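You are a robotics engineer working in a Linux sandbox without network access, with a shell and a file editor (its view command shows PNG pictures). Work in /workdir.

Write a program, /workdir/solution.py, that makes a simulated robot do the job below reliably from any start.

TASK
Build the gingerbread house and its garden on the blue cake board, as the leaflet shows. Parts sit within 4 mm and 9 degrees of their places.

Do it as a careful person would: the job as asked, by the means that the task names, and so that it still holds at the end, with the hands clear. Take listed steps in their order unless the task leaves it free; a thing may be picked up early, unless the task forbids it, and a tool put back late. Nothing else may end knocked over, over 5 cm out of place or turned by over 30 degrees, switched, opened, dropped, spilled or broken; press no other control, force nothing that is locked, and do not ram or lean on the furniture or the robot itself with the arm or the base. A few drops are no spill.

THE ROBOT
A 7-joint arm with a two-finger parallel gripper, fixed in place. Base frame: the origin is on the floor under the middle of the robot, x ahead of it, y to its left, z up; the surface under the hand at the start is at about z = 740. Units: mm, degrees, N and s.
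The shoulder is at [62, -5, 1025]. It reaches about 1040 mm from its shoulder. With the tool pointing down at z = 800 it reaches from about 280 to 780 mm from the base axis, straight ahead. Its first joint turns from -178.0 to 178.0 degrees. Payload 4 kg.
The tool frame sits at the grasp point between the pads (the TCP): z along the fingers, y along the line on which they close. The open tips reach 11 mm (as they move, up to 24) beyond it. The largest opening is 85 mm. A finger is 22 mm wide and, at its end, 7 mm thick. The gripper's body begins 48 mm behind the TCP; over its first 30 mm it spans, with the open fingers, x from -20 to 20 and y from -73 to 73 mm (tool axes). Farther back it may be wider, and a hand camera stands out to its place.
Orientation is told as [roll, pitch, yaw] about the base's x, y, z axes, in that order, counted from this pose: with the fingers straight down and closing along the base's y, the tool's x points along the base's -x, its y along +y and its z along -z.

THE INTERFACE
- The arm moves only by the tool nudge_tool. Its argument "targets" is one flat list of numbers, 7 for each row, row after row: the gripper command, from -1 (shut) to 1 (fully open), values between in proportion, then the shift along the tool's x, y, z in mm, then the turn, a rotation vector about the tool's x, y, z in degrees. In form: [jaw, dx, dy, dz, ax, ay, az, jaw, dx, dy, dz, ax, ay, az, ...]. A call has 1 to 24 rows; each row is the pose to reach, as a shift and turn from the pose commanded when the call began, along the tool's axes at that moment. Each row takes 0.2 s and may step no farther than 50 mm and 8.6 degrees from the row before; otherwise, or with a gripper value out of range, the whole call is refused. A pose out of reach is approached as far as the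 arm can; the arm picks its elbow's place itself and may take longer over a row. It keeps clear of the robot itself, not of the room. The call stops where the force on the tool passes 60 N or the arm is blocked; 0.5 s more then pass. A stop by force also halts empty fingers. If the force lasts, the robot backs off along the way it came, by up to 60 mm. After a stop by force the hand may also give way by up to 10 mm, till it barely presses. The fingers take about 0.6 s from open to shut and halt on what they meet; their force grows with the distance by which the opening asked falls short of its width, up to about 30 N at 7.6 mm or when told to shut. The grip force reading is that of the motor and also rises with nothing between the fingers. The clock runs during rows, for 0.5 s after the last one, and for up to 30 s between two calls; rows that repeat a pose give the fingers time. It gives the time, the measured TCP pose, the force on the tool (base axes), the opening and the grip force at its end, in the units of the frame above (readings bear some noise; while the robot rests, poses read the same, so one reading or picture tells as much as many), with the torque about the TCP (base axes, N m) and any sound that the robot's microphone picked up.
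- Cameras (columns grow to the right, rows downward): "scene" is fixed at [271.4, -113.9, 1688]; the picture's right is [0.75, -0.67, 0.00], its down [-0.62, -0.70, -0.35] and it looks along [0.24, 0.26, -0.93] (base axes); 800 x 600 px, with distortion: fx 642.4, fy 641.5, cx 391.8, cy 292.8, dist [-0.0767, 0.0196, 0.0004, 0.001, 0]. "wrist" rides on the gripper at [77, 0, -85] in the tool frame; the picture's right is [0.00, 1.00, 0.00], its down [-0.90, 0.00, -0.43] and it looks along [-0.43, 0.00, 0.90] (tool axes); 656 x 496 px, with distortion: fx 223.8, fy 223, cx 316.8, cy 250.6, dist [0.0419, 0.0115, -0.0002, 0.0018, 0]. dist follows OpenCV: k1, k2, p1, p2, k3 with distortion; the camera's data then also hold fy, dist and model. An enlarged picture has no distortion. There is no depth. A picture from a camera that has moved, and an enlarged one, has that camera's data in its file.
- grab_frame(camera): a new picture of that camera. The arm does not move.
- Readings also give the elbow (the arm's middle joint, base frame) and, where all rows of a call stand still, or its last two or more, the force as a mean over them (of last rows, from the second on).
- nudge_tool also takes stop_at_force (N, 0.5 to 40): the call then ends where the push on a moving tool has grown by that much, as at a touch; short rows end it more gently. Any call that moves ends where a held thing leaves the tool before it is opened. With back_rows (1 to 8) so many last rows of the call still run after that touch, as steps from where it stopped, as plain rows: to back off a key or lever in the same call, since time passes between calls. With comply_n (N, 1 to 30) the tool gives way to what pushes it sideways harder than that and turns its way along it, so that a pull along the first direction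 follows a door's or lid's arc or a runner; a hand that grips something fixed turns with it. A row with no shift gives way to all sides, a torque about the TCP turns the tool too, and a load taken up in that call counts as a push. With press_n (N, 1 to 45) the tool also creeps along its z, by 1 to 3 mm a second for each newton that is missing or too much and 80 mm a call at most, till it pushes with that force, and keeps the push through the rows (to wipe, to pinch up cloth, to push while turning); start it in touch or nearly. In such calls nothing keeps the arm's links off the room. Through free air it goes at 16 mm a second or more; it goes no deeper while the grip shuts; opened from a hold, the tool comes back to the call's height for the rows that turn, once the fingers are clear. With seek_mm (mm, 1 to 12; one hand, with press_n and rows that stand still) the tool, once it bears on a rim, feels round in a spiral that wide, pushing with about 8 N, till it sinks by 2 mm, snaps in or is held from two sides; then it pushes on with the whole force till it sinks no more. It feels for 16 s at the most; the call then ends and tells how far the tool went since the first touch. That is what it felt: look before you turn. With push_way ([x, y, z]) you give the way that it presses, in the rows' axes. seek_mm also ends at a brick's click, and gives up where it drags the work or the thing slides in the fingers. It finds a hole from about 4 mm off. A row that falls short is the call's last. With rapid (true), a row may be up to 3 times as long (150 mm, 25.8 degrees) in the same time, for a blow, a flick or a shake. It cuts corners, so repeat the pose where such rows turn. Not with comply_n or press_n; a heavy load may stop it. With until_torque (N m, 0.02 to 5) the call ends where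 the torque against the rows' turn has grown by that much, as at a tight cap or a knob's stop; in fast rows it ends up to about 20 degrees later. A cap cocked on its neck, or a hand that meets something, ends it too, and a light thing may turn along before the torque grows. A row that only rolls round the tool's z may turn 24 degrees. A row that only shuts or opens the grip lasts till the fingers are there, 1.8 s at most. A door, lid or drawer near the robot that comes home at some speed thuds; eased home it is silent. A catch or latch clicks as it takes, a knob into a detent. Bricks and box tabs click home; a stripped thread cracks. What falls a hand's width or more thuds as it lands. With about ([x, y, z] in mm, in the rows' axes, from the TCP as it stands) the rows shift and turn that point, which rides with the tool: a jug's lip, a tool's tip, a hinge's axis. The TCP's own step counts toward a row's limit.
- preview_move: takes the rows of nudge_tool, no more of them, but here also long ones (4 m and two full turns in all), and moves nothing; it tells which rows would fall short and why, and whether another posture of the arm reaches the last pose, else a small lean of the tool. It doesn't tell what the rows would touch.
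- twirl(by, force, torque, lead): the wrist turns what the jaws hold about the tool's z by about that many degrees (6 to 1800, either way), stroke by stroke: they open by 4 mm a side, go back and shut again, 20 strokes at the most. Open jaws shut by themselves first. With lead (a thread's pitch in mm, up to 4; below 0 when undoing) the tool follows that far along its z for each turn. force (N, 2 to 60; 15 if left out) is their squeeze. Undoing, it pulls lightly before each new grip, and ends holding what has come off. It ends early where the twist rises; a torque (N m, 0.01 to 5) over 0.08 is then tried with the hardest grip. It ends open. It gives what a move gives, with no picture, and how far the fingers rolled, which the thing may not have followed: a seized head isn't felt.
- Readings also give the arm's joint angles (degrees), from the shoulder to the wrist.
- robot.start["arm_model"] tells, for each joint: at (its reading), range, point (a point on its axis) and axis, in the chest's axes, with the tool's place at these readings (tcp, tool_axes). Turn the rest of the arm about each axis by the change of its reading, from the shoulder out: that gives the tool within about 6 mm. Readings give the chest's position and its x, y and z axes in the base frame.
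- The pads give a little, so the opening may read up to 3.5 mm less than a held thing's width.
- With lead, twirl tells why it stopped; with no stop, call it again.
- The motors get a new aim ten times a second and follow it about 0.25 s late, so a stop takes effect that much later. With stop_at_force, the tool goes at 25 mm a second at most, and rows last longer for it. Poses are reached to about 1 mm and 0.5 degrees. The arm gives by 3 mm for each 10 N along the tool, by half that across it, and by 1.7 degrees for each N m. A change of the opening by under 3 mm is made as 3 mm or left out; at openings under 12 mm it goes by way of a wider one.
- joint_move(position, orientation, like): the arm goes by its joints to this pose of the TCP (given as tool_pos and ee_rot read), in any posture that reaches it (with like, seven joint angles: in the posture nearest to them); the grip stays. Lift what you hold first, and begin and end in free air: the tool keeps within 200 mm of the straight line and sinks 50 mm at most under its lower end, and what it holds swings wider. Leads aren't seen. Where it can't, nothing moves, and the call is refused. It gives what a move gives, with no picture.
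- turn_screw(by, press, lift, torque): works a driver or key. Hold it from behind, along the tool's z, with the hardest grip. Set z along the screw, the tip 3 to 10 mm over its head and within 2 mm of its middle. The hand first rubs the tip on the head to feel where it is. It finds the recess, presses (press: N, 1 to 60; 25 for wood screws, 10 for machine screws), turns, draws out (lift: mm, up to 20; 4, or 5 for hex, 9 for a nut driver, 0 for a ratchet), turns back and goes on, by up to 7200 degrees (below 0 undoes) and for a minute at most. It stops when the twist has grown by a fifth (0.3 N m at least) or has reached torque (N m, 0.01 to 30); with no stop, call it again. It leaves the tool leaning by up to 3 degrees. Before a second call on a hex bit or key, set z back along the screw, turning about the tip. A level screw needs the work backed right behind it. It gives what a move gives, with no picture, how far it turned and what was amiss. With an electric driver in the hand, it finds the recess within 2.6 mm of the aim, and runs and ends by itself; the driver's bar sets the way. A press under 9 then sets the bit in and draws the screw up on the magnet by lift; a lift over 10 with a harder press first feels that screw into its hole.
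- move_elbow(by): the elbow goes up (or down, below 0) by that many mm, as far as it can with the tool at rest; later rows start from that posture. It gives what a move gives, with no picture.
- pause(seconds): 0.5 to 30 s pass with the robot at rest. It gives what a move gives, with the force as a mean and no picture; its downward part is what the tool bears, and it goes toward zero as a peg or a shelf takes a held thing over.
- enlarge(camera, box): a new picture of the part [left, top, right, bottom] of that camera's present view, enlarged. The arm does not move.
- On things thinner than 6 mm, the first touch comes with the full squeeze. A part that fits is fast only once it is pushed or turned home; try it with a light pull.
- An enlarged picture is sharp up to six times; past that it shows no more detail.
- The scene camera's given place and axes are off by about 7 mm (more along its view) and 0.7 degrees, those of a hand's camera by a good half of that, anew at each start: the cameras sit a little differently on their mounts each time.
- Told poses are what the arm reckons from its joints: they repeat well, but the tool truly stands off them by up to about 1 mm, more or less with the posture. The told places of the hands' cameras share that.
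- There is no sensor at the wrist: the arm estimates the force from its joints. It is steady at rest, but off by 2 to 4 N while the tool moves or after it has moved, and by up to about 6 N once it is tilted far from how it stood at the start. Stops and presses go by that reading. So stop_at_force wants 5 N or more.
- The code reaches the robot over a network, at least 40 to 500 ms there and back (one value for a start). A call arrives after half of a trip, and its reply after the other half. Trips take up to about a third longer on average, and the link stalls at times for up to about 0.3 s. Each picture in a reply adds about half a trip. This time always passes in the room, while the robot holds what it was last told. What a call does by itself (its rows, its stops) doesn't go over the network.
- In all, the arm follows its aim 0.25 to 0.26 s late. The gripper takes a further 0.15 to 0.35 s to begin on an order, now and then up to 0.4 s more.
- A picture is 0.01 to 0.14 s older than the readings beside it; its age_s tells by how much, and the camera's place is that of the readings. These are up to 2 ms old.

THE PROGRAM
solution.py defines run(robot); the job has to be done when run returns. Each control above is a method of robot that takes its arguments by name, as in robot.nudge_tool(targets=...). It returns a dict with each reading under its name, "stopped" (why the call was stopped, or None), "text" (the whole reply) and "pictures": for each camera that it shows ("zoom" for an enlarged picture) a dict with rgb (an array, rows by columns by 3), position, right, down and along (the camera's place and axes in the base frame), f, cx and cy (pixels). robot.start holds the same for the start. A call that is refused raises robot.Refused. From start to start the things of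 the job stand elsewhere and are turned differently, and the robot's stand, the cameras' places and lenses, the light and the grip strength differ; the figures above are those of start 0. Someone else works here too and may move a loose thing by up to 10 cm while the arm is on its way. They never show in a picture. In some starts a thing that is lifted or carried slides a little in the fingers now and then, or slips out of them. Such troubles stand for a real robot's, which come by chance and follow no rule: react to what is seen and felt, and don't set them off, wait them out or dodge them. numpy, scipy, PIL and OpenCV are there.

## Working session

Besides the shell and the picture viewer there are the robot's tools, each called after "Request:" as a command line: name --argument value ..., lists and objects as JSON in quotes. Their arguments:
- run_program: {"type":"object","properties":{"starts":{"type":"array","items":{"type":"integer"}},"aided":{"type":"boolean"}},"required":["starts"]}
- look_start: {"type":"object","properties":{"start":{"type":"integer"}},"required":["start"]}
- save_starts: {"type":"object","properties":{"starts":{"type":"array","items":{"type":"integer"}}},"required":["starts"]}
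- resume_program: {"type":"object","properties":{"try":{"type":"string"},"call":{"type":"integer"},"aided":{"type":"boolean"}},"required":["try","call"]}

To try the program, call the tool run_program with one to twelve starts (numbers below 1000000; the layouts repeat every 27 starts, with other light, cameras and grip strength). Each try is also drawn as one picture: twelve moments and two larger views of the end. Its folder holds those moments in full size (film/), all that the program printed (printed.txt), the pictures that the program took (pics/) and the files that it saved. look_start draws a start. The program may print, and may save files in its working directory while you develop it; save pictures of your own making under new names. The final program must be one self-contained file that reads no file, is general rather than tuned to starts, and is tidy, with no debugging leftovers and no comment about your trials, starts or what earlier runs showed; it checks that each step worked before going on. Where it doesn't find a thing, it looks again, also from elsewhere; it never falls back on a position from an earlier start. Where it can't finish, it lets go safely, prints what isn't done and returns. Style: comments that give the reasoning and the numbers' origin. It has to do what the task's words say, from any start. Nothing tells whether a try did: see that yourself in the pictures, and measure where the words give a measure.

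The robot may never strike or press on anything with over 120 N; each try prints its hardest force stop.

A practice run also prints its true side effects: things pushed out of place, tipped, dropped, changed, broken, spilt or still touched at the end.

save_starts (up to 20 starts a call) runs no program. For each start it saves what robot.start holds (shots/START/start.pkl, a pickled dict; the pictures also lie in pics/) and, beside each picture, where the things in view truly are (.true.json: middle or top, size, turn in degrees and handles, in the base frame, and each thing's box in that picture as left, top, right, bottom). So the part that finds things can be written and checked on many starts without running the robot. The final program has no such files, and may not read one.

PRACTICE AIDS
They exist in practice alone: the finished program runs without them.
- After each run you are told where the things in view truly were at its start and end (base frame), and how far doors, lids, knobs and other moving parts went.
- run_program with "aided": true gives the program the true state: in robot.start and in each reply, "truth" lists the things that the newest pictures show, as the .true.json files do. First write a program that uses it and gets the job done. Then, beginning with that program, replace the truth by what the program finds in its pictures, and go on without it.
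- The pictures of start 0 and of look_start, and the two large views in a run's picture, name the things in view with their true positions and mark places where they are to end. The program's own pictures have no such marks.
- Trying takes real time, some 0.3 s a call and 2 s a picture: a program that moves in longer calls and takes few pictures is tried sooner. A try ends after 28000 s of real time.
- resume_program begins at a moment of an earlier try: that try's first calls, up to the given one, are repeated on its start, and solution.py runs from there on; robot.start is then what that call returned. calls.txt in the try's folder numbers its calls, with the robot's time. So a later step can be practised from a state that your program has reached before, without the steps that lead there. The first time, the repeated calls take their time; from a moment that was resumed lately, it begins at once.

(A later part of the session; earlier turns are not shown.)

```bash
cd /workdir && cat src/h_planner.py src/i_builder.py
```

```text
from g_finder import *  # DEV

# ------------------------------------------------------------------ choosing how to hold a part

STANDOFF = pose((0, 0, -45))    # where the open hand waits, from the pose of a grip
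STEEPEST = 67                   # beyond this tilt the wrist would come down on the table
REGRIP = 4                      # the cost of putting a part down for a new grip


def tightness(gap):
    """The cost of passing things by so many mm; poses are known to about one."""
    return np.where(gap > 1.2, ((5 - gap) / 2.5) ** 2, np.inf)


def lean(tools):
    return angle(tools[..., :3, 2], -Z)


class Move:
    """A grip, and where the part is to go with it: a pose in the frame of a base."""

    def __init__(self, grip, base, place):
        self.grip, self.base, self.place = grip, base, place


class Planner:
    """Weighs the grips that suit both ends of a move. Costs are plain numbers, about 1
    for each thing that is rather awkward, and infinite for what can't be done."""

    def __init__(self, bench):
        self.bench, self.arm = bench, bench.arm
        self.failures = collections.Counter()

    def effort(self, tools, lift):
        """What it costs the arm to work at these poses, stand off from them and lift."""
        chain, tilt = self.arm.chain, lean(tools)
        # The camera should look down on the work, not along the table.
        glance = angle(apply(tools, [(0, 0, 40)])[:, 0] - (tools @ self.arm.camera)[:, :3, 3], -Z)
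        cost = (tilt / 50) ** 2 + ((tilt - 48).clip(0) / 7) ** 2 + ((glance - 35).clip(0) / 25) ** 2
        cost[tilt > STEEPEST] = np.inf
        left = np.isfinite(cost)
        if left.any():
            poses = np.concatenate([shifted(tools[left], lift * Z), tools[left], tools[left] @ STANDOFF])
            q, reached = chain.solve(poses)
            bend, roll = np.degrees(q[:, 5:]).T
            # The arm is least exact when its elbow or its wrist is straight.
            strain = (1.5 + chain.stretch(poses) / 25).clip(0) ** 2 + (1.5 - np.abs(bend) / 12).clip(0) ** 2
            cost[left] += np.where(reached, strain + (roll / 150) ** 6, np.inf).reshape(3, -1).mean(0)
        return cost

    def crowding(self, part, T, grip):
        """What it costs to have the hand so near to things, with the part at T: open on its
        way in and out, and shut on its way up and down."""
        bench, tool = self.bench, T @ grip.T
        others = bench.around(part)
        opened = [tool @ shifted(np.eye(4), share * STANDOFF[:3, 3]) for share in (0, 0.2, 0.45, 0.7, 1)]
        opened += [shifted(opened[-1], height * Z) for height in (20, 45, 80)]
        shut = [shifted(tool, height * Z) for height in (0, 10, 25, 50, 80)]
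        hand = apply(np.array(opened), hand_points(grip.wide)).reshape(-1, 3)
        gap = min(room(hand, others + [(part.solid, T)]),
                  room(apply(np.array(shut), hand_points(round(grip.width))).reshape(-1, 3), others))
        # Off the board and the holders, nothing is known of what lies about.
        low = hand[(hand[:, 2] < CLUTTER) & (np.linalg.norm(hand - T[:3, 3], axis=1) > 50)]
        for slab in (bench.board, bench.slotted, bench.flat):
            low = low[np.any(np.abs(apply(inv(slab.T), low)[:, :2]) > slab.solid.high[:2] + 15, 1)]
        return tightness(gap) + (CLUTTER - low[:, 2].min(initial=CLUTTER)) / 15

    def holds(self, part, T):
        """The ways to take a part that rests at T, best first: for each the least that it can
        cost, the grip, and a function that works out the full cost, which is slow."""
        ways = part.kind.grips
        ways = [g for g, tilt in zip(ways, lean(T @ np.array([g.T for g in ways]))) if tilt < STEEPEST]
        if not ways:
            return []
        # The finger tips alone rule out most grips in a tight spot. Shut, they may only touch the part.
        tools, own = T @ np.array([g.T for g in ways]), [(part.solid, T)]
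        opened = apply(tools, [finger_tips(g.wide) for g in ways])
        shut = apply(np.array([g.T for g in ways]), [finger_tips(round(g.width)) for g in ways])
        tight = tightness(room(opened, self.bench.around(part) + own))
        tight[part.solid.distance(shut, 1).min(-1) < -1.2] = np.inf
        costs = np.array([g.cost + self.failures[part, g] for g in ways])
        best = np.argsort(costs + tight)[:500]
        costs[best] += self.effort(tools[best], 30)
        found = [(costs[i] + tight[i], ways[i], lru_cache(lambda i=i: costs[i] + self.crowding(part, T, ways[i])))
                 for i in best if np.isfinite(costs[i] + tight[i])]
        return sorted(found, key=lambda hold: hold[0])

    def choose(self, part, holds, base, place, limit):
        """The cheapest (cost, move) under a limit that takes a part to a place with one of the holds."""
        places = place @ part.kind.flips
        ends, best = base.T @ places, (limit, None)
        # Each term can only add to the cost, so the slow ones are left out where it is too high already.
        for least, grip, full in holds:
            if least >= best[0] - 0.1:
                break
            blind = grip.blind if base is self.bench.board else 0
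            if lean(ends @ grip.T).min() < STEEPEST and least + blind < best[0] - 0.1 > full() + blind:
                costs = full() + blind + self.effort(ends @ grip.T, part.kind.stages[0] + 5)
                for j in np.argsort(costs):
                    if costs[j] < best[0] - 0.1:
                        option = (costs[j] + self.crowding(part, ends[j], grip), Move(grip, base, places[j]))
                        best = min(best, option, key=lambda choice: choice[0])
        return best

    def stopovers(self, part):
        """Free places to put a part down, as (base, place): the holders' slots for a plate,
        and the middle of the flat holder in any stance in which the part doesn't topple."""
        bench, kind = self.bench, part.kind
        places = [(bench.slotted, S) for S in SLOTS] + [(bench.flat, S) for S in FENCE_RESTS] if kind.flat else []
        for S in spun(part.solid.middle * [1, 1, 0], [(10, 0, 0)], 45, kind.stances[1:] if kind.flat else kind.stances):
            places.append((bench.flat, shifted(S, -apply(S, part.solid.skin(2)[0])[:, 2].min() * Z)))
        return [(base, S) for base, S in places if room(surface(part.solid, base.T @ S), bench.around(part, base)) > 4]

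    def present_holds(self, part):
        return [(0.0, self.bench.grip, lambda: 0.0)] if self.bench.held else self.holds(part, part.T)

    def plan(self, part):
        """The next move for a part: to its place if one grip can do that, or else to a
        stopover from which another grip can."""
        board, holds = self.bench.board, self.present_holds(part)
        cost, move = self.choose(part, holds, board, part.goal, 40)
        for base, place in self.stopovers(part) if cost > 2 * REGRIP else []:
            there, first = self.choose(part, holds, base, place, cost - REGRIP)
            if first:
                onward = self.holds(part, base.T @ place)
                rest, second = self.choose(part, onward, board, part.goal, cost - REGRIP - there)
                if second:
                    cost, move = there + REGRIP + rest, first
        if move is None:
            raise Setback("no grip can take it there")
        _state["cost"] = cost  # DEV
        log("plan", part.name, cost, move.base.name, "w", move.grip.width, "tilts", *[lean(T @ move.grip.T) for T in (part.T, move.base.T @ move.place)])  # DEV
        return move

    def aside(self, part):
        """The easiest move that takes a part out of the way."""
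        holds, (cost, move) = self.present_holds(part), (40, None)
        for base, place in self.stopovers(part):
            cost, better = self.choose(part, holds, base, place, cost)
            move = better or move
        if move is None:
            raise Setback("there is nowhere to put it down")
        return move

    def blocker(self, part):
        """A loose part that is where this one is to go, or None."""
        bench = self.bench
        points = apply(bench.board.T @ part.goal, part.solid.skin(3)[0])
        loose = [p for p in bench.parts if p is not part and p.T is not None and p.base is None and not bench.in_place(p)]
        return next((p for p in loose if p.solid.distance(apply(inv(p.T), points), 5).min() < 1.5), None)

    def entry(self, part, target):
        """The tool's poses along that way into the held part's place which suits the arm best."""
        bench, chain = self.bench, self.arm.chain

        def cost(tools):
            q, reached = chain.solve(tools, roll=165)
            hand = apply(tools, hand_points(round(bench.grip.width))).reshape(-1, 3)
            return not reached.all(), -min(room(hand, bench.around()), 3), np.abs(q[:, 5:] - [1.2, 0]).max(0).sum()

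        return min((target @ np.array(way) @ inv(bench.in_hand) for way in part.entries), key=cost, default=[])
from h_planner import *  # DEV

# ------------------------------------------------------------------ building

TOUCH = 8.0        # N; the force reading itself wanders by up to 4 N while the arm moves
HOLDING = 0.8      # N; with a part between the pads the squeeze stays at 2 N or more
TRIES = 16         # moves, setbacks and recoveries allowed for one part


class Builder:
    def __init__(self, robot):
        self.arm = Arm(robot)
        self.bench = Bench(self.arm)
        self.finder, self.planner = Finder(self.bench), Planner(self.bench)
        self.jolted = False       # the held part may have shifted in the fingers
        self.doubts = collections.Counter()
        self.checked = False      # nothing has been touched since the last look at everything

    def take(self, part, grip):
        """Check on a part from just before it, and pick it up."""
        arm, bench = self.arm, self.bench
        arm.asked = grip.wide
        bench.travel(part.T @ grip.T @ STANDOFF)
        view = bench.look(bounds(part.solid, part.T, 15))
        seen = self.finder.confirm(part, view)
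        log("take", true_off(part, part.T))  # DEV
        show("take " + part.name, [view], [(part.solid, part.T)])  # DEV
        if not seen:
            part.base = None
            raise Setback("it isn't where it was")
        tool = part.T @ grip.T
        bench.grip, part.base = grip, None
        self.jolted = self.checked = False
        arm.follow([tool @ STANDOFF @ pose(15 * Z), tool], 10, stop_at_force=TOUCH)
        if not arm.pinch(grip.width, grip.contact.steps):
            raise Setback("the fingers didn't close on it")
        bench.held = part
        bench.gripped = bench.in_hand = inv(arm.T) @ part.T

    def target(self, part, move):
        """Where the part is to go. If it has to fit other parts, it follows them as they stand, 55 mm up."""
        place = move.place
        if move.base is self.bench.board and part.guides:
            offsets = [apply(inv(move.base.T) @ g.T, 55 * Z) - apply(g.goal, 55 * Z) for g in part.guides]
            place = shifted(place, np.mean(offsets, 0).clip(-2.5, 2.5) * part.follows)
        return move.base.T @ place

    def aim(self, part, move, height):
        """The tool's pose that has the held part so high over its place."""
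        return shifted(self.target(part, move), height * Z) @ inv(self.bench.in_hand)

    def sight(self, part, move):
        """Measure the held part and its place in one picture, so that the camera's errors cancel."""
        bench, finder = self.bench, self.finder
        place = move.base.T @ move.place
        view = bench.look(np.r_[bounds(part.solid, place, 25), bounds(part.solid, self.arm.T @ bench.in_hand)])
        seen = finder.check_hold(view)
        if self.arm.squeeze < HOLDING:
            raise Setback("it has slipped out of the fingers")
        # A part that can't be made out is taken anew, unless that has been tried before.
        if not seen and move.base is bench.board and self.doubts[part] < 2:
            show("put " + part.name, [view], [], bench)  # DEV
            self.doubts[part] += 1
            self.jolted = True
            raise Setback("it doesn't sit in the fingers as it did")
        if move.base is bench.board:
            if not finder.check_board(view, place):
                raise Setback("the board isn't where it was")
            for guide in part.guides:
                finder.confirm(guide, view, (0.7, 0.25, 0.2, 0.25, 0.2, 0.25), 0.8)
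        show("put " + part.name, [view], [(BOARD, bench.board.T)] + [(p.solid, p.T) for p in part.guides], bench)  # DEV

    def put(self, part, move):
        """Bring the held part down on its place, looking on the way, and see how it stands there."""
        arm, bench = self.arm, self.bench
        high, low = part.kind.stages
        bench.travel(self.aim(part, move, high))
        self.sight(part, move)
        heights = [high - 2, low]
        for _ in range(3):
            arm.follow([self.aim(part, move, h) for h in heights], 10, stop_at_force=TOUCH)
            self.sight(part, move)
            distance, turn = apart(arm.T @ bench.in_hand, shifted(self.target(part, move), low * Z))
            log("off by", distance, turn)  # DEV
            if distance < 2 and turn < 2:
                break
            heights = [low]
        entry = self.planner.entry(part, self.target(part, move)) if move.base is bench.board else []
        try:
            arm.follow([self.aim(part, move, low - 1), *entry, self.aim(part, move, 0.3)], 6, stop_at_force=TOUCH)
        except Setback:
            # A touch this near to the seat is only the part arriving there.
            if apart(arm.T, self.aim(part, move, 0))[0] > 3:
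                raise
        part.T = arm.T @ bench.in_hand
        log("seated", *part.kind.error(part.T, move.base.T @ move.place))  # DEV
        self.let_go()
        self.finder.study(part, [bench.look(bounds(part.solid, part.T, 25))])
        log("left", *part.kind.error(part.T, move.base.T @ move.place), true_err(part, bench))  # DEV

    def let_go(self):
        arm, bench = self.arm, self.bench
        arm.jaw(bench.grip.wide)
        bench.held = bench.grip = None
        arm.follow([arm.aim @ STANDOFF], 15)

    def recover(self):
        """After a setback: get the hand clear, and see how things stand."""
        arm, bench = self.arm, self.bench
        if bench.held:
            self.jolted |= bool(arm.stopped)
            arm.send([arm.aim])
            if arm.squeeze < HOLDING:
                bench.held.last, bench.held.T = arm.T @ bench.in_hand, None
                self.let_go()
        elif bench.grip:
            self.let_go()
        self.finder.take_stock()
        self.checked = not bench.held

    def locate(self, part):
        if part.T is None:
            self.finder.seek(part)
        if part.base is not part.holder:
            self.finder.study(part)

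    def carry(self, part, move):
        # A grip that has been tried is a little less welcome the next time.
        self.planner.failures[part, move.grip] += 1
        if not self.bench.held:
            self.take(part, move.grip)
        self.put(part, move)

    def advance(self, part):
        """Make the next move with a part that isn't known to be in its place."""
        bench, planner = self.bench, self.planner
        if not bench.held:
            self.locate(part)
        blocker = planner.blocker(part)
        if bench.held and (self.jolted or blocker or part is not self.undone()[0]):
            # Put down, it can be measured well and be taken anew.
            self.carry(part, planner.aside(part))
        elif blocker and not bench.in_place(part):
            self.locate(blocker)
            if blocker is planner.blocker(part):
                self.carry(blocker, planner.aside(blocker))
        elif not bench.in_place(part):
            self.carry(part, planner.plan(part))
        if bench.in_place(part):
            part.base = bench.board

    def undone(self):
        bench = self.bench
        return [p for p in bench.parts if p.base is not bench.board or not bench.in_place(p)]

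    def survey(self):
        for attempt in range(3):
            try:
                return self.finder.survey()
            except Setback as trouble:
                log("SETBACK survey", trouble)  # DEV
                if attempt == 2:
                    raise
                print(f"looking again: {trouble}")

    def build(self):
        """Work through the leaflet's steps, always on the first part that isn't in its place.
        The job is done when a last look from above, with the hand clear, finds none."""
        self.survey()
        if MODE != "full": return {"survey": survey_only, "pinch": pinch_test}[MODE](self)  # DEV
        tries, shaken = collections.Counter(), False
        while self.undone() or not self.checked:
            part = self.bench.held or next(iter(self.undone()), None)
            tries[part] += 1
            if tries[part] > TRIES:
                raise Setback("too many setbacks")
            try:
                if shaken or part is None:
                    self.recover()
                    shaken = False
                else:
                    self.advance(part)
            except Setback as trouble:
                print(f"{part.name if part else 'last look'}: {trouble}")
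                log("SETBACK", part and part.name, trouble)  # DEV
                shaken = True

    def give_up(self):
        """Put down what is in the hand, if need be just where it is, and move the hand up."""
        arm, bench = self.arm, self.bench
        if bench.held:
            with contextlib.suppress(Setback):
                self.put(bench.held, self.planner.aside(bench.held))
        if bench.held:
            lowest = apply(arm.T, bench.moving_points())[:, 2].min()
            with contextlib.suppress(Setback):
                arm.follow([shifted(arm.aim, (TABLE_TOP - lowest) * Z)], 6, stop_at_force=TOUCH)
        with contextlib.suppress(Setback):
            if bench.grip:
                self.let_go()
            arm.follow([arm.chain.drawn_in(shifted(arm.aim, 80 * Z))])


def run(robot):
    robot = Tape(robot) if type(robot).__name__ not in ("Replay", "Fake") else robot  # DEV
    builder = Builder(robot)
    _state["builder"], _state["bench"] = builder, builder.bench  # DEV
    try:
        builder.build()
        print("All parts are in their places.")
    except Setback as trouble:
        builder.give_up()
        print(f"Stopped: {trouble}. Not in place: {', '.join(p.name for p in builder.undone())}.")
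```

```bash
cd /workdir && cat src/e_parts.py src/f_bench.py
```

```text
from d_arm import *  # DEV

# ------------------------------------------------------------------ the parts and the ways to hold them

# What the pads close on. steps tells by how much the opening asked falls short of the width,
# one try after the other; where the width between the pads is less sure, the tries begin
# earlier and go on longer. play is how far the part may turn in the fingers about the tool's
# x, y and z.
Contact = collections.namedtuple("Contact", "steps play")
FACES = Contact((0.75, 0.85, 0.95), (0.3, 0.4, 0.3))
ENDS = Contact(np.arange(-0.5, 2.7, 0.25), (1, 4, 1))
BLOCK = Contact(np.arange(0.9, 2.2, 0.2), (0.5, 3, 0.5))
KNOB = Contact(BLOCK.steps, (1, 3, 3))
BALL = Contact((2.0, 2.5, 3.0, 3.5), (3, 4, 3))      # boiled sugar takes a firmer grip


class Grip:
    """The tool's pose in a part's frame, the width between the pads, and how much to avoid it."""

    def __init__(self, T, width, contact, cost, touch, spare):
        self.T, self.width, self.contact, self.cost = T, width, contact, cost
        self.wide = min(85, round(width + spare))     # the opening on the way in and out
        self.pivot = shifted(np.eye(4), touch)        # the middle of the contact, in the tool frame
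        self.blind = 0.0                              # a further cost where the part has to be aimed


def grips(point, closing, width, contact, tilts, bites, offsets=(0,), cost=0.0, way=-Z, spare=11):
    """Grips on a point, closing along an axis. The tool comes along way, tilted about that
    axis; its tips reach bite past the point, with the pads shifted sideways by offset."""
    found = []
    for y, tilt in itertools.product((closing, -closing), tilts):
        z = np.cos(np.radians(tilt)) * way + np.sin(np.radians(tilt)) * np.cross(y, way)
        axes = np.c_[np.cross(y, z), y, z]
        for bite, offset in itertools.product(bites, offsets):
            T, touch = np.eye(4), np.array([-offset, 0, tip(width) - bite])
            T[:3, :3], T[:3, 3] = axes, point - axes @ touch
            extra = (min(abs(tilt), 70) / 60) ** 2 + 0.3 * (bites[0] - bite) + 0.1 * abs(offset)
            found.append(Grip(T, width, contact, cost + extra, touch, spare))
    return found


def level_axes(step):
    return [pose(z=yaw)[:3, 0] for yaw in range(0, 180, step)]


def either_way(*tilts):
    return sorted({*tilts, *(-t for t in tilts)})


class Kind:
    """What like parts share.

    stances are the ways it can rest on a level surface (poses over that surface), flips the
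    turns that leave it looking the same, and stages the heights over its place at which it
    is looked at on the way down.
    """

    def __init__(self, solid, ways_to_hold, stances, stages, turn=180):
        self.solid, self.grips, self.stances, self.stages = solid, ways_to_hold, stances, stages
        self.colour = solid.shapes[0].colour
        self.flips = np.array([pose(z=yaw) for yaw in range(0, 360, turn)])
        self.round, self.flat = turn < 90, solid.high[1] < THICK

    def plain(self, T):
        """The same pose, but for a round part turned about its stick till its y is level."""
        return T @ pose(z=np.degrees(np.arctan2(T[2, 1], T[2, 0]))) if self.round else T

    def tipped(self, T):
        """A pose, and the four that come of tipping the part by 6 degrees on its foot."""
        foot = pose(self.solid.low[2] * Z)
        lift = self.solid.high * np.sin(np.radians(6)) * (not self.round)
        tips = [pose(lift[0] * Z, y=turn) for turn in (-6, 6)] + [pose(lift[1] * Z, x=turn) for turn in (-6, 6)]
        return [T] + [T @ foot @ tip @ inv(foot) for tip in tips]

    def error(self, T, goal):
        """The distance and the turn from a pose to a goal, whichever way round the part is.
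        A lollipop leans by up to 6 degrees in its socket, so it is judged by its stick's lower half."""
        mark = -0.75 * STICK * Z if self.round else self.solid.middle
        distance = np.linalg.norm(apply(T, mark) - apply(goal, mark))
        if self.round:
            return distance, angle(T[:3, 2], goal[:3, 2])
        return distance, min(apart(T, goal @ flip)[1] for flip in self.flips)


def plate_kind(solid, height, bites, across=None, stages=(28, 15)):
    """A plate is held by its faces at this height. Where that can't be done, it is held by
    its ends: across gives the height and the width there. The last stage clears the rails
    (9.5 mm high) or the parts between which it goes down."""
    held = grips(height * Z, Y, THICK, FACES, either_way(0, 15, 30, 45, 55, 65), bites)
    if across:
        # Lying, it is only 7 mm high: slanted pads take it with their lower corners.
        ends = (across[0] * Z, X, across[1], ENDS)
        held += grips(*ends, either_way(0, 12, 24), [7, 5], cost=2.5)
        held += grips(*ends, either_way(35, 45, 55), [3, 2], [-8, 8], cost=2.5)
        held += grips(*ends, either_way(90), [1.8], cost=2.5)
    return Kind(solid, held, [np.eye(4), pose((0, 0, THICK / 2), x=90)], stages)


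@lru_cache(maxsize=None)
def head_grips():
    """A lollipop's head can be held from any side but the stick's; in a tight spot, with
    the pads off its middle and only 3 mm to spare on each side."""
    held = [g for axis in level_axes(15) for g in grips(0 * Z, axis, 22, BALL, [0], [8])]
    for lean, around, roll in itertools.product((20, 35, 45, 55, 80, 100, 120), range(0, 360, 30), range(0, 180, 15)):
        _, closing, back = (pose(y=lean, z=around) @ pose(z=roll))[:3, :3].T
        # The pads meet either the band round the head or the ball beside it.
        width = 2 * max(10.1, 11 * np.hypot(*closing[:2]) + 2.6 * abs(closing[2]))
        head, cost = (0 * Z, closing, width, BALL, [0]), (min(lean, 50) / 60) ** 2
        held += grips(*head, [8, 5], cost=cost, way=-back)
        held += grips(*head, [5], [0, -6, 6], cost + 2, -back, spare=6)
    for grip in held:
        # To be aimed at its socket, the stick must not be behind the head as the camera sees it.
        grip.blind = ((26 - angle(apply(grip.T, CAMERA), Z)).clip(0) / 8) ** 2
    return held


def lollipop_kind(colour):
    # Lying, it rests on its head and on the end of its stick.
    stances = [pose((0, 0, 11), y=90 - np.degrees(np.arcsin(9 / STICK)))]
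    return Kind(lollipop(colour), head_grips(), stances, [34, 21], turn=15)


def chimney_kind():
    ways = (BLOCK, either_way(0, 20, 35, 45, 55, 70, 90, 135, 180), [8, 5], [0, -5, 5])
    held = grips(23 * Z, Y, 22, *ways) + grips(23 * Z, X, 32, *ways, cost=0.5)
    stances = [np.eye(4), pose((0, 0, 11), x=90), pose((0, 0, 16), y=90), pose((0, 0, 36.5), x=180)]
    return Kind(CHIMNEY, held, stances, [28, 15])


def roof_kind():
    ways = (KNOB, either_way(0, 15, 30), [7.5, 5.5, 3.5])
    return Kind(ROOF, [g for axis in level_axes(30) for g in grips(17 * Z, axis, 17.7, *ways)], [np.eye(4)], [26, 13])


# A side piece has only 1.4 mm to spare at each gable, and a corner that caught on one would
# lever it over. Turned by 28 degrees it has 3.8 mm. It is turned back once it is 10 mm down
# between them, where a touch only nudges them apart.
SIDELONG = [[pose(83 * Z, z=turn), pose(52 * Z, z=turn), pose(52 * Z), pose(49 * Z)] for turn in (-28, 28)]


class Thing:
    """A solid with its pose, once found, and the thing that it rests on and moves with."""

    def __init__(self, name, solid):
        self.name, self.solid, self.T, self.base = name, solid, None, None


class Part(Thing):
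    """goal is its place on the board, and entries are the ways into that place, if it isn't
    straight down. It comes packed at rest on its holder. guides are the parts that it has to
    fit, follows tells along which of the board's axes, and last is where it was before it was missed."""

    def __init__(self, name, kind, goal, holder, rest, entries=()):
        super().__init__(name, kind.solid)
        self.kind, self.goal, self.holder, self.rest, self.entries = kind, goal, holder, rest, entries
        self.guides, self.follows, self.last = [], None, None


def kit(slotted, flat):
    """The parts in the leaflet's order."""
    window, door = (plate_kind(solid, 89, [12, 9]) for solid in (WINDOW, DOOR))
    side, roof = plate_kind(SIDE, 52, [11, 8], (31, 69), [98, 85]), roof_kind()
    forked = plate_kind(FORKED, 53, [11, 8], (28.2, 48.6))
    # The pads must stay above the forked half's prongs, which reach 66 mm.
    pointed = plate_kind(POINTED, 75, [6.5, 4], (28.2, 48.6), [80, 41])
    figure, fence = plate_kind(FIGURE, 54, [11, 8], (40.7, 50)), plate_kind(FENCE, 22, [8, 6], (19, 64))
    # A roof lies on the slopes with its lower edge 1.2 mm short of the gables' hooks.
    eave = pose((GABLE[5][0], 0, GABLE[5][1]), y=PITCH) @ pose((-34.6 - 1.2, 0, 0))
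    # The chimney's notch sits where the roofs' upper faces would meet.
    ridge = GABLE[6][1] + THICK / np.cos(np.radians(PITCH)) - 12.3
    head = pose((0, 0, STICK))
    parts = [
        Part("window gable", window, BACK, slotted, SLOTS[5]),
        Part("door gable", door, FRONT, slotted, SLOTS[6]),
        Part("left side piece", side, WALLS[0], slotted, SLOTS[0], SIDELONG),
        Part("right side piece", side, WALLS[1], slotted, SLOTS[1], SIDELONG),
        Part("left roof", roof, HOUSE @ pose(z=180) @ eave, flat, ROOF_RESTS[0]),
        Part("right roof", roof, HOUSE @ eave, flat, ROOF_RESTS[1]),
        Part("chimney", chimney_kind(), HOUSE @ pose((0, 0, ridge)), flat, pose((135, 0, 0), z=90)),
        Part("forked tree half", forked, TREE, slotted, SLOTS[3]),
        Part("pointed tree half", pointed, TREE @ pose(z=90), slotted, SLOTS[4]),
        Part("red lollipop", lollipop_kind("red"), SOCKETS[0] @ head, flat, STICK_RESTS[0] @ head),
        Part("yellow lollipop", lollipop_kind("yellow"), SOCKETS[1] @ head, flat, STICK_RESTS[1] @ head),
        Part("figure", figure, FIGURE_SLOT, slotted, SLOTS[2]),
        Part("left fence", fence, FENCE_SLOTS[0], flat, FENCE_RESTS[0]),
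        Part("right fence", fence, FENCE_SLOTS[1], flat, FENCE_RESTS[1]),
    ]
    for group, guides, follows in ((parts[2:4], parts[:2], Y), (parts[4:7], parts[:2], X), (parts[8:9], parts[7:8], X + Y)):
        for part in group:
            part.guides, part.follows = guides, follows
    return parts
from e_parts import *  # DEV

# ------------------------------------------------------------------ the bench and getting about on it

CLUTTER = 800.0    # the cloths and boxes around the work reach about 60 mm above the table
MARGIN = 12.0      # kept to everything on the way from place to place
CLOSE = (3.3, 7.5)  # mm and degrees: the task's 4 and 9, less what a measurement may be off by


class Relief:
    """The height of whatever is within MARGIN of each spot around the robot."""

    CELL, REACH = 4.0, 1200.0

    def __init__(self, things):
        heights = np.full((int(2 * self.REACH / self.CELL),) * 2, CLUTTER, np.float32)
        for solid, T in things:
            points = apply(T, solid.skin(3 if solid.radius < 200 else 10)[0])
            np.maximum.at(heights, self.cells(points), points[:, 2])
        size = 2 * int(MARGIN / self.CELL) + 1
        self.heights = cv2.dilate(heights, cv2.getStructuringElement(cv2.MORPH_ELLIPSE, (size, size)))

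    def cells(self, points):
        k = ((points[..., :2] + self.REACH) / self.CELL).astype(int).clip(0, int(2 * self.REACH / self.CELL) - 1)
        return k[..., 0], k[..., 1]

    def lift(self, poses, points):
        """How far each pose has to go up for its points to clear everything."""
        p = apply(poses, points)
        return (self.heights[self.cells(p)] + MARGIN - p[..., 2]).max(-1)


def room(points, things):
    """How near each set of points comes to the table or the things, up to 5 mm."""
    gaps = [solid.distance(apply(inv(T), points), 5).min(-1) for solid, T in things]
    return np.min([points[..., 2].min(-1) - TABLE_TOP, *gaps], 0).clip(max=5)


def arch(needs):
    """The lowest heights, one for each need, that meet them all without a dip between."""
    heights = np.array(needs, float)
    for i, j in itertools.combinations(range(len(needs)), 2):
        heights[i:j + 1] = np.maximum(heights[i:j + 1], np.linspace(needs[i], needs[j], j - i + 1))
    return heights


class Bench:
    """Where everything is, and the ways for the hand between it."""

    def __init__(self, arm):
        self.arm = arm
        self.board, self.leaflet = Thing("board", BOARD), Thing("leaflet", LEAFLET_ROOM)
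        self.slotted, self.flat = Thing("slotted holder", SLOTTED), Thing("flat holder", FLAT)
        self.parts = kit(self.slotted, self.flat)
        self.things = [self.board, self.slotted, self.flat, self.leaflet, *self.parts]
        # The part in the fingers, the grip on it, and its pose in the tool frame: as it
        # was gripped and as it was last seen.
        self.held, self.grip, self.gripped, self.in_hand = None, None, None, None

    def around(self, *leaving):
        """The (solid, pose) pairs of the things that have been found, without these."""
        return [(t.solid, t.T) for t in self.things if t.T is not None and t not in (self.held, *leaving)]

    def screens(self, T):
        """What of the hand and its load would stand before the camera with the tool at T."""
        hand = [(fingers(round(max(self.arm.opening, 1))), T)]
        return hand + [(self.held.solid, T @ self.in_hand)] if self.held else hand

    def look(self, points, margin=10):
        view = self.arm.look(points, margin)
        view.screens = self.screens(view.T @ inv(self.arm.camera))
        return view

    def move(self, thing, T):
        """Note a thing's new pose, and take along what rests on it."""
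        for part in self.parts:
            if part.base is thing and part.T is not None:
                part.T = T @ inv(thing.T) @ part.T
        thing.T = T

    def in_place(self, part):
        if part is self.held or part.T is None:
            return False
        return np.all(np.less(part.kind.error(part.T, self.board.T @ part.goal), CLOSE))

    def relief(self):
        return Relief(self.around())

    def moving_points(self, opening=None):
        """The surface of the hand and of what it holds, in the tool frame."""
        points = hand_points(round(self.arm.asked if opening is None else opening))
        return np.r_[points, apply(self.in_hand, self.held.solid.skin(5)[0])] if self.held else points

    def route(self, A, joints, B):
        """Poses that lead up from A, over everything and down to B, or None.

        The tool turns as the joints would take it from their angles at A, which keeps the
        last joint within its range. The way bows toward the robot where that saves a climb,
        and is drawn in where the climb takes it out of reach.
        """
        chain, points, relief = self.arm.chain, self.moving_points(), self.relief()
        q = np.r_[[joints], chain.solve(B)[0]]
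        steps = int(max(np.linalg.norm(B[:2, 3] - A[:2, 3]) / 17, np.degrees(np.abs(q[1] - q[0]).max()) / 3.5)) + 1
        share = np.linspace(0, 1, 2 * (steps // 2) + 3)[:, None]
        level = chain.forward(q[0] + share * (q[1] - q[0]))[0]
        level[0], level[-1] = A, B
        line = A[:3, 3] + share * (B[:3, 3] - A[:3, 3])
        ways = []
        for bow in (0, 50, 100):
            poses = level.copy()
            poses[:, :3, 3] = line - unit(line * [1, 1, 0]) * bow * np.sin(np.pi * share)
            for _ in range(2):
                poses[1:-1] = chain.drawn_in(poses[1:-1])
                poses[:, 2, 3] = line[:, 2]
                poses[:, 2, 3] = arch(line[:, 2] + relief.lift(poses, points).clip(0))
            ways.append((poses[:, 2, 3].max() + bow / 2, poses[::2]))
        for _, poses in sorted(ways, key=lambda way: way[0]):
            # A repeated pose keeps the lagging arm from cutting a corner.
            rise = [poses[0]] * 2 if poses[0, 2, 3] > A[2, 3] + 1 else []
            fall = [poses[-1]] * 2 if poses[-1, 2, 3] > B[2, 3] + 1 else []
            path = [*rise, *poses[1:-1], *fall, B]
            if chain.solve(path, roll=180, slack=5)[1].all():
                return path
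        return None

    def way_to(self, T):
        """A route from here to T, if need be by way of a high pose near the robot."""
        arm = self.arm
        path = self.route(arm.T, arm.q, T)
        if path is None:
            bearing = np.degrees(np.arctan2(*(arm.T + T)[1::-1, 3]))
            via = pose(z=bearing) @ pose((450, 0, TABLE_TOP + 300), z=180) @ DOWN
            legs = self.route(arm.T, arm.q, via), self.route(via, arm.chain.solve(via)[0][0], T)
            path = [*legs[0], *legs[1]] if all(legs) else None
        return path

    def travel(self, T):
        path = self.way_to(T)
        if path is None:
            raise Setback("there is no clear way there")
        self.arm.follow(path, 45)
        self.arm.raise_elbow()

    def viewpoints(self, target, distance):
        """Clear, reachable tool poses that have the target this far from the camera, in the
        part of the picture that the fingers leave free."""
        poses = []
        for yaw, pitch, aside, up in itertools.product(range(0, 360, 20), (-20, 0, 20), (-25, 0, 25), (10, 25)):
            T = pose(z=yaw) @ DOWN @ pose(y=pitch)
            C = T @ self.arm.camera
            poses.append(shifted(T, target - apply(C @ pose(x=up, y=aside), distance * Z)))
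        poses = np.array(poses)
        poses = poses[(self.relief().lift(poses, self.moving_points()) < 0) & (self.arm.chain.stretch(poses) < -15)]
        q, reached = self.arm.chain.solve(poses) if len(poses) else (np.zeros((0, 7)), [])
        return poses[reached], q[reached]

    def tour(self, points, count, leaving=(), earlier=(), turning=False, face=None):
        """Look at these points from so many sides, each one well apart from those before.
        With turning, the tool's headings are well apart too. face is the normal of a
        plate, which tells little when seen edge on."""
        centre = (points.min(0) + points.max(0)) / 2
        distance = max(165.0, 1.3 * np.linalg.norm(points - centre, axis=1).max())
        options = [self.viewpoints(centre, distance + more) for more in (0, 70)]
        poses, q = (np.concatenate(c) for c in zip(*options))
        cameras = poses @ self.arm.camera
        ways = cameras[:, :3, 3] - centre
        own = np.linalg.norm(ways, axis=1) / 100 + ((angle(ways, Z) - 27) / 15) ** 2
        if face is not None:
            own += ((0.6 - np.abs(unit(ways) @ face)).clip(0) / 0.15) ** 2
        probes = points[np.random.default_rng(0).permutation(len(points))[:40]]
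        others, views = self.around(*leaving), []
        for _ in range(count):
            cost = own + 0.5 * np.abs(q - self.arm.q).max(1)
            for view in [*earlier, *views]:
                cost += ((45 - angle(ways, view.eye - centre)).clip(0) / 15) ** 2
                cost += turning * ((75 - angle(cameras[:, :3, 0], view.T[:3, 0])).clip(0) / 15) ** 2
            best = np.argsort(cost)[:25]
            for i in best:
                view = View(self.arm.lens, cameras[i], screens=self.screens(poses[i]))
                cost[i] += 8 * (1 - view.sees(probes, others).mean())
            for i in best[np.argsort(cost[best])][:8]:
                if self.way_to(poses[i]):
                    self.travel(poses[i])
                    views.append(self.look(points))
                    break
        if not views:
            raise Setback("there is no place to look from")
        return views
```

```bash
cd /workdir && cat src/g_finder.py
```

```text
from f_bench import *  # DEV

# ------------------------------------------------------------------ finding things

GOOD = 0.55        # a right pose has over this share of its outline on the pictures' edges
ON_TABLE = (8, 8, 0.3, 0.03, 0.03, 3)     # the freedom of a slab that lies on the table
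ON_MOUNT = (4, 4, 6, 0.5, 0.5, 0.5)       # the hand camera's told pose is off by about 4 mm and 0.4 degrees

SLAB = Solid(BOARD.shapes[:1])
# For the first search: the board's top in a rim of table, and the foot of the leaflet on the table.
RIMMED_BOARD = Pattern(*[("blue", (-130, -117, 0), (130, 117, 0))] * 4,
                       *[("wood", (s * 132, -130, -13), (s * 145, 130, -13)) for s in (-1, 1)],
                       *[("wood", (-130, s * 120, -13), (130, s * 133, -13)) for s in (-1, 1)])
LEAFLET_FOOT = Pattern(*[("white", (s * 208, 1, 2), (s * x, 9, 18)) for s in (-1, 1) for x in (0, 170)],
                       *[("wood", (s * 210, -20, 0), (0, -2, 0)) for s in (-1, 1)],
                       *[("wood", (s * 214, -5, 0), (s * 245, 9, 18)) for s in (-1, 1)])


def bounds(solid, T, more=0.0):
    """The corners of a box around a solid."""
    return apply(T, list(itertools.product(*zip(solid.low - more, solid.high + more))))


def levelled(T, z):
    return pose((*T[:2, 3], z), z=heading(T))


def surface(solid, T):
    return apply(T, solid.patches(200)[0])


def stayed(part, T):
    """Whether a pose is the part's known one, but for the errors of measurement."""
    return np.all(np.less(part.kind.error(T, part.T), (2.5, 4)))


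def merit(found):
    return found.support


def best_fit(solid, starts, views, freedom, others=(), reaches=(5,), pivot=None):
    """The best of the fits from each of some poses. A wide scan can be led astray by
    shadows and a narrow one can fall short, so more than one reach may be tried."""
    fits = [fit(solid, T, views, freedom, others, reach, T @ pose(solid.middle) if pivot is None else pivot)
            for T in starts for reach in reaches]
    return max(fits, key=merit, default=Fit(None))


def blue_patch(picture):
    """Where a picture shows a light blue patch as large as the board, or None."""
    view = View(picture, camera_pose(picture))
    cells = np.mgrid[-1000:1000:10, -1000:1000:10].transpose(1, 2, 0)
    uv = view.project(np.dstack([cells, np.full(cells.shape[:2], BOARD_TOP)]))
    # The floor and the clothes have blue in them too, but are darker than the picture's average.
    light = view.smooth(1.0)[..., 2] > np.median(view.rgb)
    blue = sample(view.colour("blue") * light, uv)
    share = cv2.blur(blue, (19, 19)) - 0.7 * cv2.blur(blue, (45, 45))
    best = np.unravel_index(share.argmax(), share.shape)
    return np.r_[cells[best], TABLE_TOP] if share[best] > 0.2 else None


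class Finder:
    """Finds the things on the bench and keeps the bench's account of them up to date."""

    def __init__(self, bench):
        self.bench, self.arm = bench, bench.arm

    def overview(self, spot):
        """Three wide pictures around a spot, from well above the leaflet's top."""
        reach = np.clip(np.hypot(*spot[:2]) - 220, 390, 520)
        bearing = np.degrees(np.arctan2(spot[1], spot[0]))
        first = -np.sign(np.degrees(self.arm.q[0]) - bearing) or 1
        views = []
        for turn in (-22, 0, 22):
            T = pose(z=bearing + first * turn) @ pose((reach, 0, TABLE_TOP + 360), z=180) @ DOWN @ pose(y=20)
            if self.bench.leaflet.T is None:
                # Till it is known where the leaflet stands, the hand has to stay above it.
                if self.arm.T[2, 3] < T[2, 3] - 10:
                    self.arm.follow([self.arm.chain.drawn_in(shifted(self.arm.T, Z * (T[2, 3] - self.arm.T[2, 3])))])
                self.arm.unwind(T)
            self.bench.travel(T)
            views.append(self.bench.look(apply(T @ self.arm.camera, [(-78, -100, 100), (78, 15, 100)]), 0))
        return views

    def spots_to_try(self):
        """Where the board may be: by the first pictures, by the scene camera once the arm
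        has moved, and at last all around the front of the robot."""
        for picture in self.arm.robot.start["pictures"].values():
            yield blue_patch(picture)
        for bearing in (0, 70, -70):
            yield apply(pose(z=bearing), 550 * X)
            yield blue_patch(self.arm.call("grab_frame", camera="scene")["pictures"]["scene"])

    def find_board(self, views, centre, reach, mount=None):
        """Find the board by its outline first, as the rails are too much alike to be matched
        from far off; then they tell which way round it lies. mount is as for fit()."""
        clues = Clues(views)
        places = clues.spots("blue", grid(centre, reach, 15, [BOARD_TOP]), 50, 120)
        slabs = clues.hunt(RIMMED_BOARD, spun(0 * Z, places, 10), (10, 10, 0, 0, 0, 5), keep=1, count=400)
        fits = [fit(SLAB, T @ pose(z=turn), views, ON_TABLE, reach=20, mount=mount) for T in slabs for turn in (0, 90)]
        slab = max(fits, key=merit, default=Fit(None))
        log("slab", slab)  # DEV
        if slab.quality < GOOD:
            return False
        self.remount(slab.mount, views)
        found = best_fit(BOARD, [slab.T, slab.T @ pose(z=180)], views, ON_TABLE, reaches=[4])
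        log("board", found, untwist(slab.mount))  # DEV
        self.bench.move(self.bench.board, levelled(found.T, BOARD_TOP))
        return True

    def remount(self, correction, views):
        self.arm.mount = self.arm.mount @ correction
        for view in views:
            view.T = view.T @ correction

    def packed(self, holder):
        """The parts that are still on a holder, as one solid in the holder's frame. The
        small ones are left out, as they may have been knocked off."""
        parts = [p for p in self.bench.parts if p.base is holder and p.solid.radius > 36]
        return joined([(p.solid, p.rest) for p in parts]) if parts else None

    def survey(self):
        """Find everything, and learn how the hand camera sits on its mount."""
        bench, arm = self.bench, self.arm
        for thing in bench.things:
            thing.T = None
        arm.jaw(85)
        for spot in self.spots_to_try():
            if spot is not None:
                views = self.overview(spot)
                for view in views:
                    view.wobble = 2.0       # the camera's mount isn't known yet
                # The table fills most of these pictures.
                self.balance(views, np.concatenate([v.chroma()[::8, ::8].reshape(-1, 2) for v in views]), WOOD_CHROMA)
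                if self.find_board(views, spot, 350, ON_MOUNT):
                    break
        else:
            raise Setback("the board isn't to be seen")
        top = apply(bench.board.T, grid(0 * Z, 110, 8, [0]))
        self.balance(views, np.concatenate([sample(v.chroma(), v.project(top[v.sees(top)])) for v in views]), BLUE_CHROMA)
        for part in bench.parts:
            part.base = part.holder
        self.find_leaflet(views)
        for holder in (bench.slotted, bench.flat):
            self.find_holder(holder, views)
        show("overview", views, bench.around(bench.leaflet) + [(LEAFLET, bench.leaflet.T)])  # DEV
        views += self.calibrate(views)
        self.find_leaflet(views[:3])
        # A holder that was partly out of the pictures may have been taken the wrong way round.
        for holder in (bench.slotted, bench.flat):
            views += bench.tour(apply(holder.T, grid(0 * Z, 1, 0.1, [0]) * [230, 110, 0]), 2, [holder])
            self.find_holder(holder, views)
        self.take_stock(views)

    def take_stock(self, views=None):
        """Check on everything from above, and look for what isn't where it was."""
        bench = self.bench
        if views is None:
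            views = self.overview(bench.board.T[:3, 3])
            self.follow_board(views)
            for holder in (bench.slotted, bench.flat):
                self.follow_holder(holder, views)
        missing = []
        for part in bench.parts:
            if part is not bench.held and part.T is not None:
                found = self.refit(part, views)
                if found.quality > GOOD:
                    # What was measured from near by stands, unless the part seems to have moved.
                    if part.base is not bench.board:
                        part.T = found.T
                    elif not stayed(part, found.T):
                        part.T, part.base = found.T, None
                # Built parts hide and shade each other, so it takes more to call one of them gone.
                elif found.count > 15 and found.quality < (0.25 if part.base is bench.board else GOOD):
                    missing.append((part, found.quality))
        for part, _ in missing:
            part.last, part.T, part.base = part.T, None, None
        for part in bench.parts:
            if part is not bench.held and part.T is None:
                self.search(part, views, bench.board.T[:3, 3], 450)
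        for part, quality in missing:
            if part.T is None and quality > 0.25:
                part.T = part.last
        show("stock", views, bench.around(bench.leaflet))  # DEV

    def follow_board(self, views):
        bench = self.bench
        found = fit(BOARD, bench.board.T, views, ON_TABLE, bench.around(bench.board, bench.leaflet), reach=5)
        log("board", found)  # DEV
        if found.quality > GOOD:
            bench.move(bench.board, levelled(found.T, BOARD_TOP))
        elif not self.find_board(views, bench.board.T[:3, 3], 200):
            raise Setback("the board isn't to be seen")

    def follow_holder(self, holder, views):
        """A holder is much the colour of the table, so it is found by the parts on it."""
        bench, packed = self.bench, self.packed(holder)
        if packed is None:
            return
        found = fit(packed, holder.T, views, ON_TABLE, reach=8)
        if found.quality < 0.45:
            places = grid(apply(holder.T, packed.middle), 130, 8, [holder.T[2, 3] + packed.middle[2]])
            poses = spun(packed.middle, places, 6)
            poses = poses[angle(poses[:, :3, 0], holder.T[:3, 0]) < 50]
            clues = Clues(views, bench.around(*[p for p in bench.parts if p.base is holder]))
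            starts = clues.hunt(packed, poses, (6, 6, 0, 0, 0, 3), keep=3, count=300)
            found = best_fit(packed, starts, views, ON_TABLE, reaches=[7])
        log(holder.name, found)  # DEV
        if found.quality > 0.45:
            bench.move(holder, levelled(found.T, TABLE_TOP + HOLDER_THICK))

    def find_leaflet(self, views):
        """It stands behind the board and faces the robot."""
        centre, clues = self.bench.board.T[:3, 3], Clues(views)
        poses = spun(0 * Z, grid(centre, 380, 12, [TABLE_TOP]), 6)
        back = poses[:, :3, 1]
        poses = poses[(angle(back, poses[:, :3, 3] - centre) < 30) & (angle(back, centre * [1, 1, 0]) < 60)]
        self.bench.leaflet.T = clues.hunt(LEAFLET_FOOT, poses, (8, 8, 0, 0, 0, 3), keep=1, count=240)[0]

    def find_holder(self, holder, views):
        """The trees mark the slotted holder, and a roof's knob the flat one."""
        bench, level = self.bench, TABLE_TOP + HOLDER_THICK
        colour, anchor = ("green", (0, 0, 25)) if holder is bench.slotted else ("red", (-35, 0, 18))
        parts = [part for part in bench.parts if part.holder is holder]
        clues = Clues(views, bench.around(holder, *parts))
        places = clues.spots(colour, grid(bench.board.T[:3, 3], 450, 8, [level + anchor[2]]), 3, 2000)
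        starts = clues.hunt(self.packed(holder), spun(anchor, places, 6), (8, 8, 0, 0, 0, 3), keep=3, count=300)
        found = best_fit(self.packed(holder), starts, views, ON_TABLE, reaches=[7])
        log(holder.name, found)  # DEV
        if found.quality < 0.3:
            raise Setback(f"the {holder.name} isn't to be seen")
        holder.T = levelled(found.T, level)
        for part in parts:
            part.T = holder.T @ part.rest

    def balance(self, views, shades, known):
        """Take the camera's colour cast from the shades of a surface of known colour."""
        self.arm.cast = np.clip(self.arm.cast + np.median(shades, 0) - known, -0.25, 0.25)
        for view in views:
            view.cast = self.arm.cast
            view.forget()

    def calibrate(self, distant):
        """Solve for the board's pose and the camera's mount together, from four sides and
        from afar. Here too the bare slab comes first."""
        bench = self.bench
        views = bench.tour(surface(BOARD, bench.board.T), 4, [bench.board], turning=True) + distant
        for view in distant:
            view.wobble = 0.6
        for solid, reach in ((SLAB, 20), (SLAB, 6), (BOARD, 3), (BOARD, 1.5)):
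            found = fit(solid, levelled(bench.board.T, BOARD_TOP), views, ON_TABLE, reach=reach, mount=ON_MOUNT)
            log("calibrated", found, untwist(found.mount))  # DEV
            bench.board.T = found.T
            self.remount(found.mount, views)
        if found.quality < GOOD:
            raise Setback("the board moved while it was being measured")
        return views[:-len(distant)]

    def refit(self, part, views, freedom=None):
        """The pose of a part that should be resting where it was last known."""
        freedom = freedom or ((2, 2, 0.7, 3, 3, 3) if part.kind.round else (2, 2, 0.5, 0.6, 0.3, 1.5))
        others = self.bench.around(part, self.bench.leaflet)
        found = best_fit(part.solid, [part.T], views, freedom, others, (2, 4))
        log("confirm", part.name, found)  # DEV
        return found

    def confirm(self, part, view, freedom=None, least=GOOD):
        found = self.refit(part, [view], freedom)
        if found.quality > least and found.count > 10:
            part.T = found.T
        return part.T is found.T

    def measure(self, part, views, others):
        """The pose of a part that may have tipped a little. Among like-coloured neighbours a
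        wrong pose can fit well, so one counts for less the more it cuts into them or has moved."""
        def likelihood(found):
            depth = -room(apply(found.T, part.solid.skin(4)[0]), others)
            distance, turn = part.kind.error(found.T, part.T)
            moved = 0 if part.kind.round else distance + turn
            return found.support + 0.1 * found.weakest - 0.2 * max(depth - 1.3, 0) - 0.008 * moved

        return max((best_fit(part.solid, [T], views, (3, 3, 3, 6, 6, 6), others, [reach])
                    for T in part.kind.tipped(part.T) for reach in (2, 5)), key=likelihood)

    def study(self, part, views=()):
        """Measure a part that may have tipped or shifted, from near by and from two sides, or
        from two more if those leave a doubt. views are any pictures of it that there are already."""
        bench, expected, views, settled = self.bench, part.T, list(views), 0
        others, face = bench.around(part, bench.leaflet), expected[:3, 1] if part.kind.flat else None
        built = part.kind.error(expected, bench.board.T @ part.goal)[0] < 30
        for count in (2, 4):
            views += bench.tour(surface(part.solid, expected), count - len(views), [part], views, face=face)
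            # On the board, it is measured against the board in each picture.
            for view in views[settled:] if built else []:
                found = self.fit_board(view, expected)
                if found.quality > GOOD:
                    view.shift(bench.board.T @ inv(found.T))
            settled = len(views)
            found = self.measure(part, views, others)
            log("study", part.name, found, true_off(part, found.T))  # DEV
            show("study " + part.name, views, [(part.solid, found.T)])  # DEV
            # A fit that stays where the part was left needs less support from the pictures.
            enough = 0.5 if stayed(part, found.T) else 0.7
            part.T = part.kind.plain(found.T) if found.quality > enough else None
            if part.T is not None or self.search(part, views, expected[:3, 3], 110):
                return
            part.T = expected
        part.last, part.T = expected, None
        raise Setback("it isn't where it was")

    def seek(self, part):
        """Look from three more sides around where a lost part was last known to be."""
        centre = np.r_[part.last[:2, 3], TABLE_TOP]
        views = self.bench.tour(grid(centre, 160, 25, [BOARD_TOP + 10]), 3)
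        if not self.search(part, views, centre, 250):
            raise Setback("it isn't to be seen")

    def fit_board(self, view, place):
        """The board as one view shows it, best known around a place on it."""
        bench = self.bench
        found = best_fit(BOARD, [bench.board.T], [view], (2, 2, 0.2, 0.03, 0.03, 0.5),
                         bench.around(bench.board, bench.leaflet), (1.2, 3), pose(place[:3, 3]))
        log("board", found)  # DEV
        return found

    def check_board(self, view, place):
        """Refine the board's pose around a place on it."""
        found = self.fit_board(view, place)
        if found.quality > GOOD:
            self.bench.move(self.bench.board, levelled(found.T, BOARD_TOP))
        return found.quality > GOOD

    def check_hold(self, view):
        """Measure how the held part sits in the fingers; False if it can't be made out.

        The camera sees a plate edge on, and can't tell how far that has slid along its line
        of sight. Other parts are also looked for where they would be after a slide.
        """
        bench, part, grip = self.bench, self.bench.held, self.bench.grip
        tool, others = view.T @ inv(self.arm.camera), bench.around(bench.leaflet)
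        bare = copy.copy(view)
        bare.screens = view.screens[:1]

        def after(drops, shift):
            starts = [shifted(tool @ bench.gripped, -drop * Z) for drop in drops]
            return best_fit(part.solid, starts, [bare], (*shift, *grip.contact.play), others, (2, 4), tool @ grip.pivot)

        found = after([0], (1, 0.5, 0.7))
        log("hold", "q%.2f/%.2f s%.2f n%d" % (found.quality, found.weakest, found.support, found.count), untwist(inv(tool @ grip.pivot) @ found.T @ grip.T @ grip.pivot), true_off(part, found.T))  # DEV
        if not part.kind.flat:
            slid = after([2, 5, 8], (2, 0.5, 2))
            if slid.quality > 0.7 and slid.support > found.support + 0.12:
                log("slid", "q%.2f/%.2f s%.2f n%d" % (slid.quality, slid.weakest, slid.support, slid.count), untwist(inv(tool @ grip.pivot) @ slid.T @ grip.T @ grip.pivot), true_off(part, slid.T))  # DEV
                found, bench.gripped = slid, inv(tool) @ slid.T
        if found.quality > GOOD:
            bench.in_hand = inv(tool) @ found.T
        return found.quality > GOOD

    def search(self, part, views, centre, reach):
        """Look through the views for a part that may be lying anywhere within reach."""
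        bench, kind = self.bench, part.kind
        others = bench.around(part, bench.leaflet)
        clues = Clues(views, bench.around(part), part.solid.radius)
        places = clues.spots(kind.colour, grid(centre, reach, 5, TABLE_TOP + np.arange(5, 80, 6)), 4, 400)
        if kind.round:
            # First the head, then the way its stick points.
            heads = clues.hunt(Solid(part.solid.shapes[:1]), spun(0 * Z, places, 360), (4, 4, 4, 0, 0, 0), keep=2)
            stances = [pose(y=lean) for lean in range(0, 140, 6)]
            starts = [T for H in heads
                      for T in clues.hunt(part.solid, spun(0 * Z, [H[:3, 3]], 6, stances), (1, 1, 1, 3, 3, 3), keep=2)]
        else:
            starts = clues.hunt(part.solid, spun(part.solid.middle, places, 20, kind.stances), (4, 4, 4, 6, 6, 10), keep=6)
        fits = [best_fit(part.solid, [T], views, (4, 4, 4, 8, 8, 8), others, [4]) for T in starts]
        for f in fits: log("  candidate", f)  # DEV
        # It can't be under the table, nor any higher than the things on it could hold it.
        fits = [f for f in fits if f.quality > GOOD and f.count > 20
                and -6 < surface(part.solid, f.T)[:, 2].min() - TABLE_TOP < 110]
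        if fits:
            found = max(fits, key=merit)
            log("search", part.name, found, true_off(part, found.T))  # DEV
            part.T, part.base = kind.plain(found.T), None
        return bool(fits)
```

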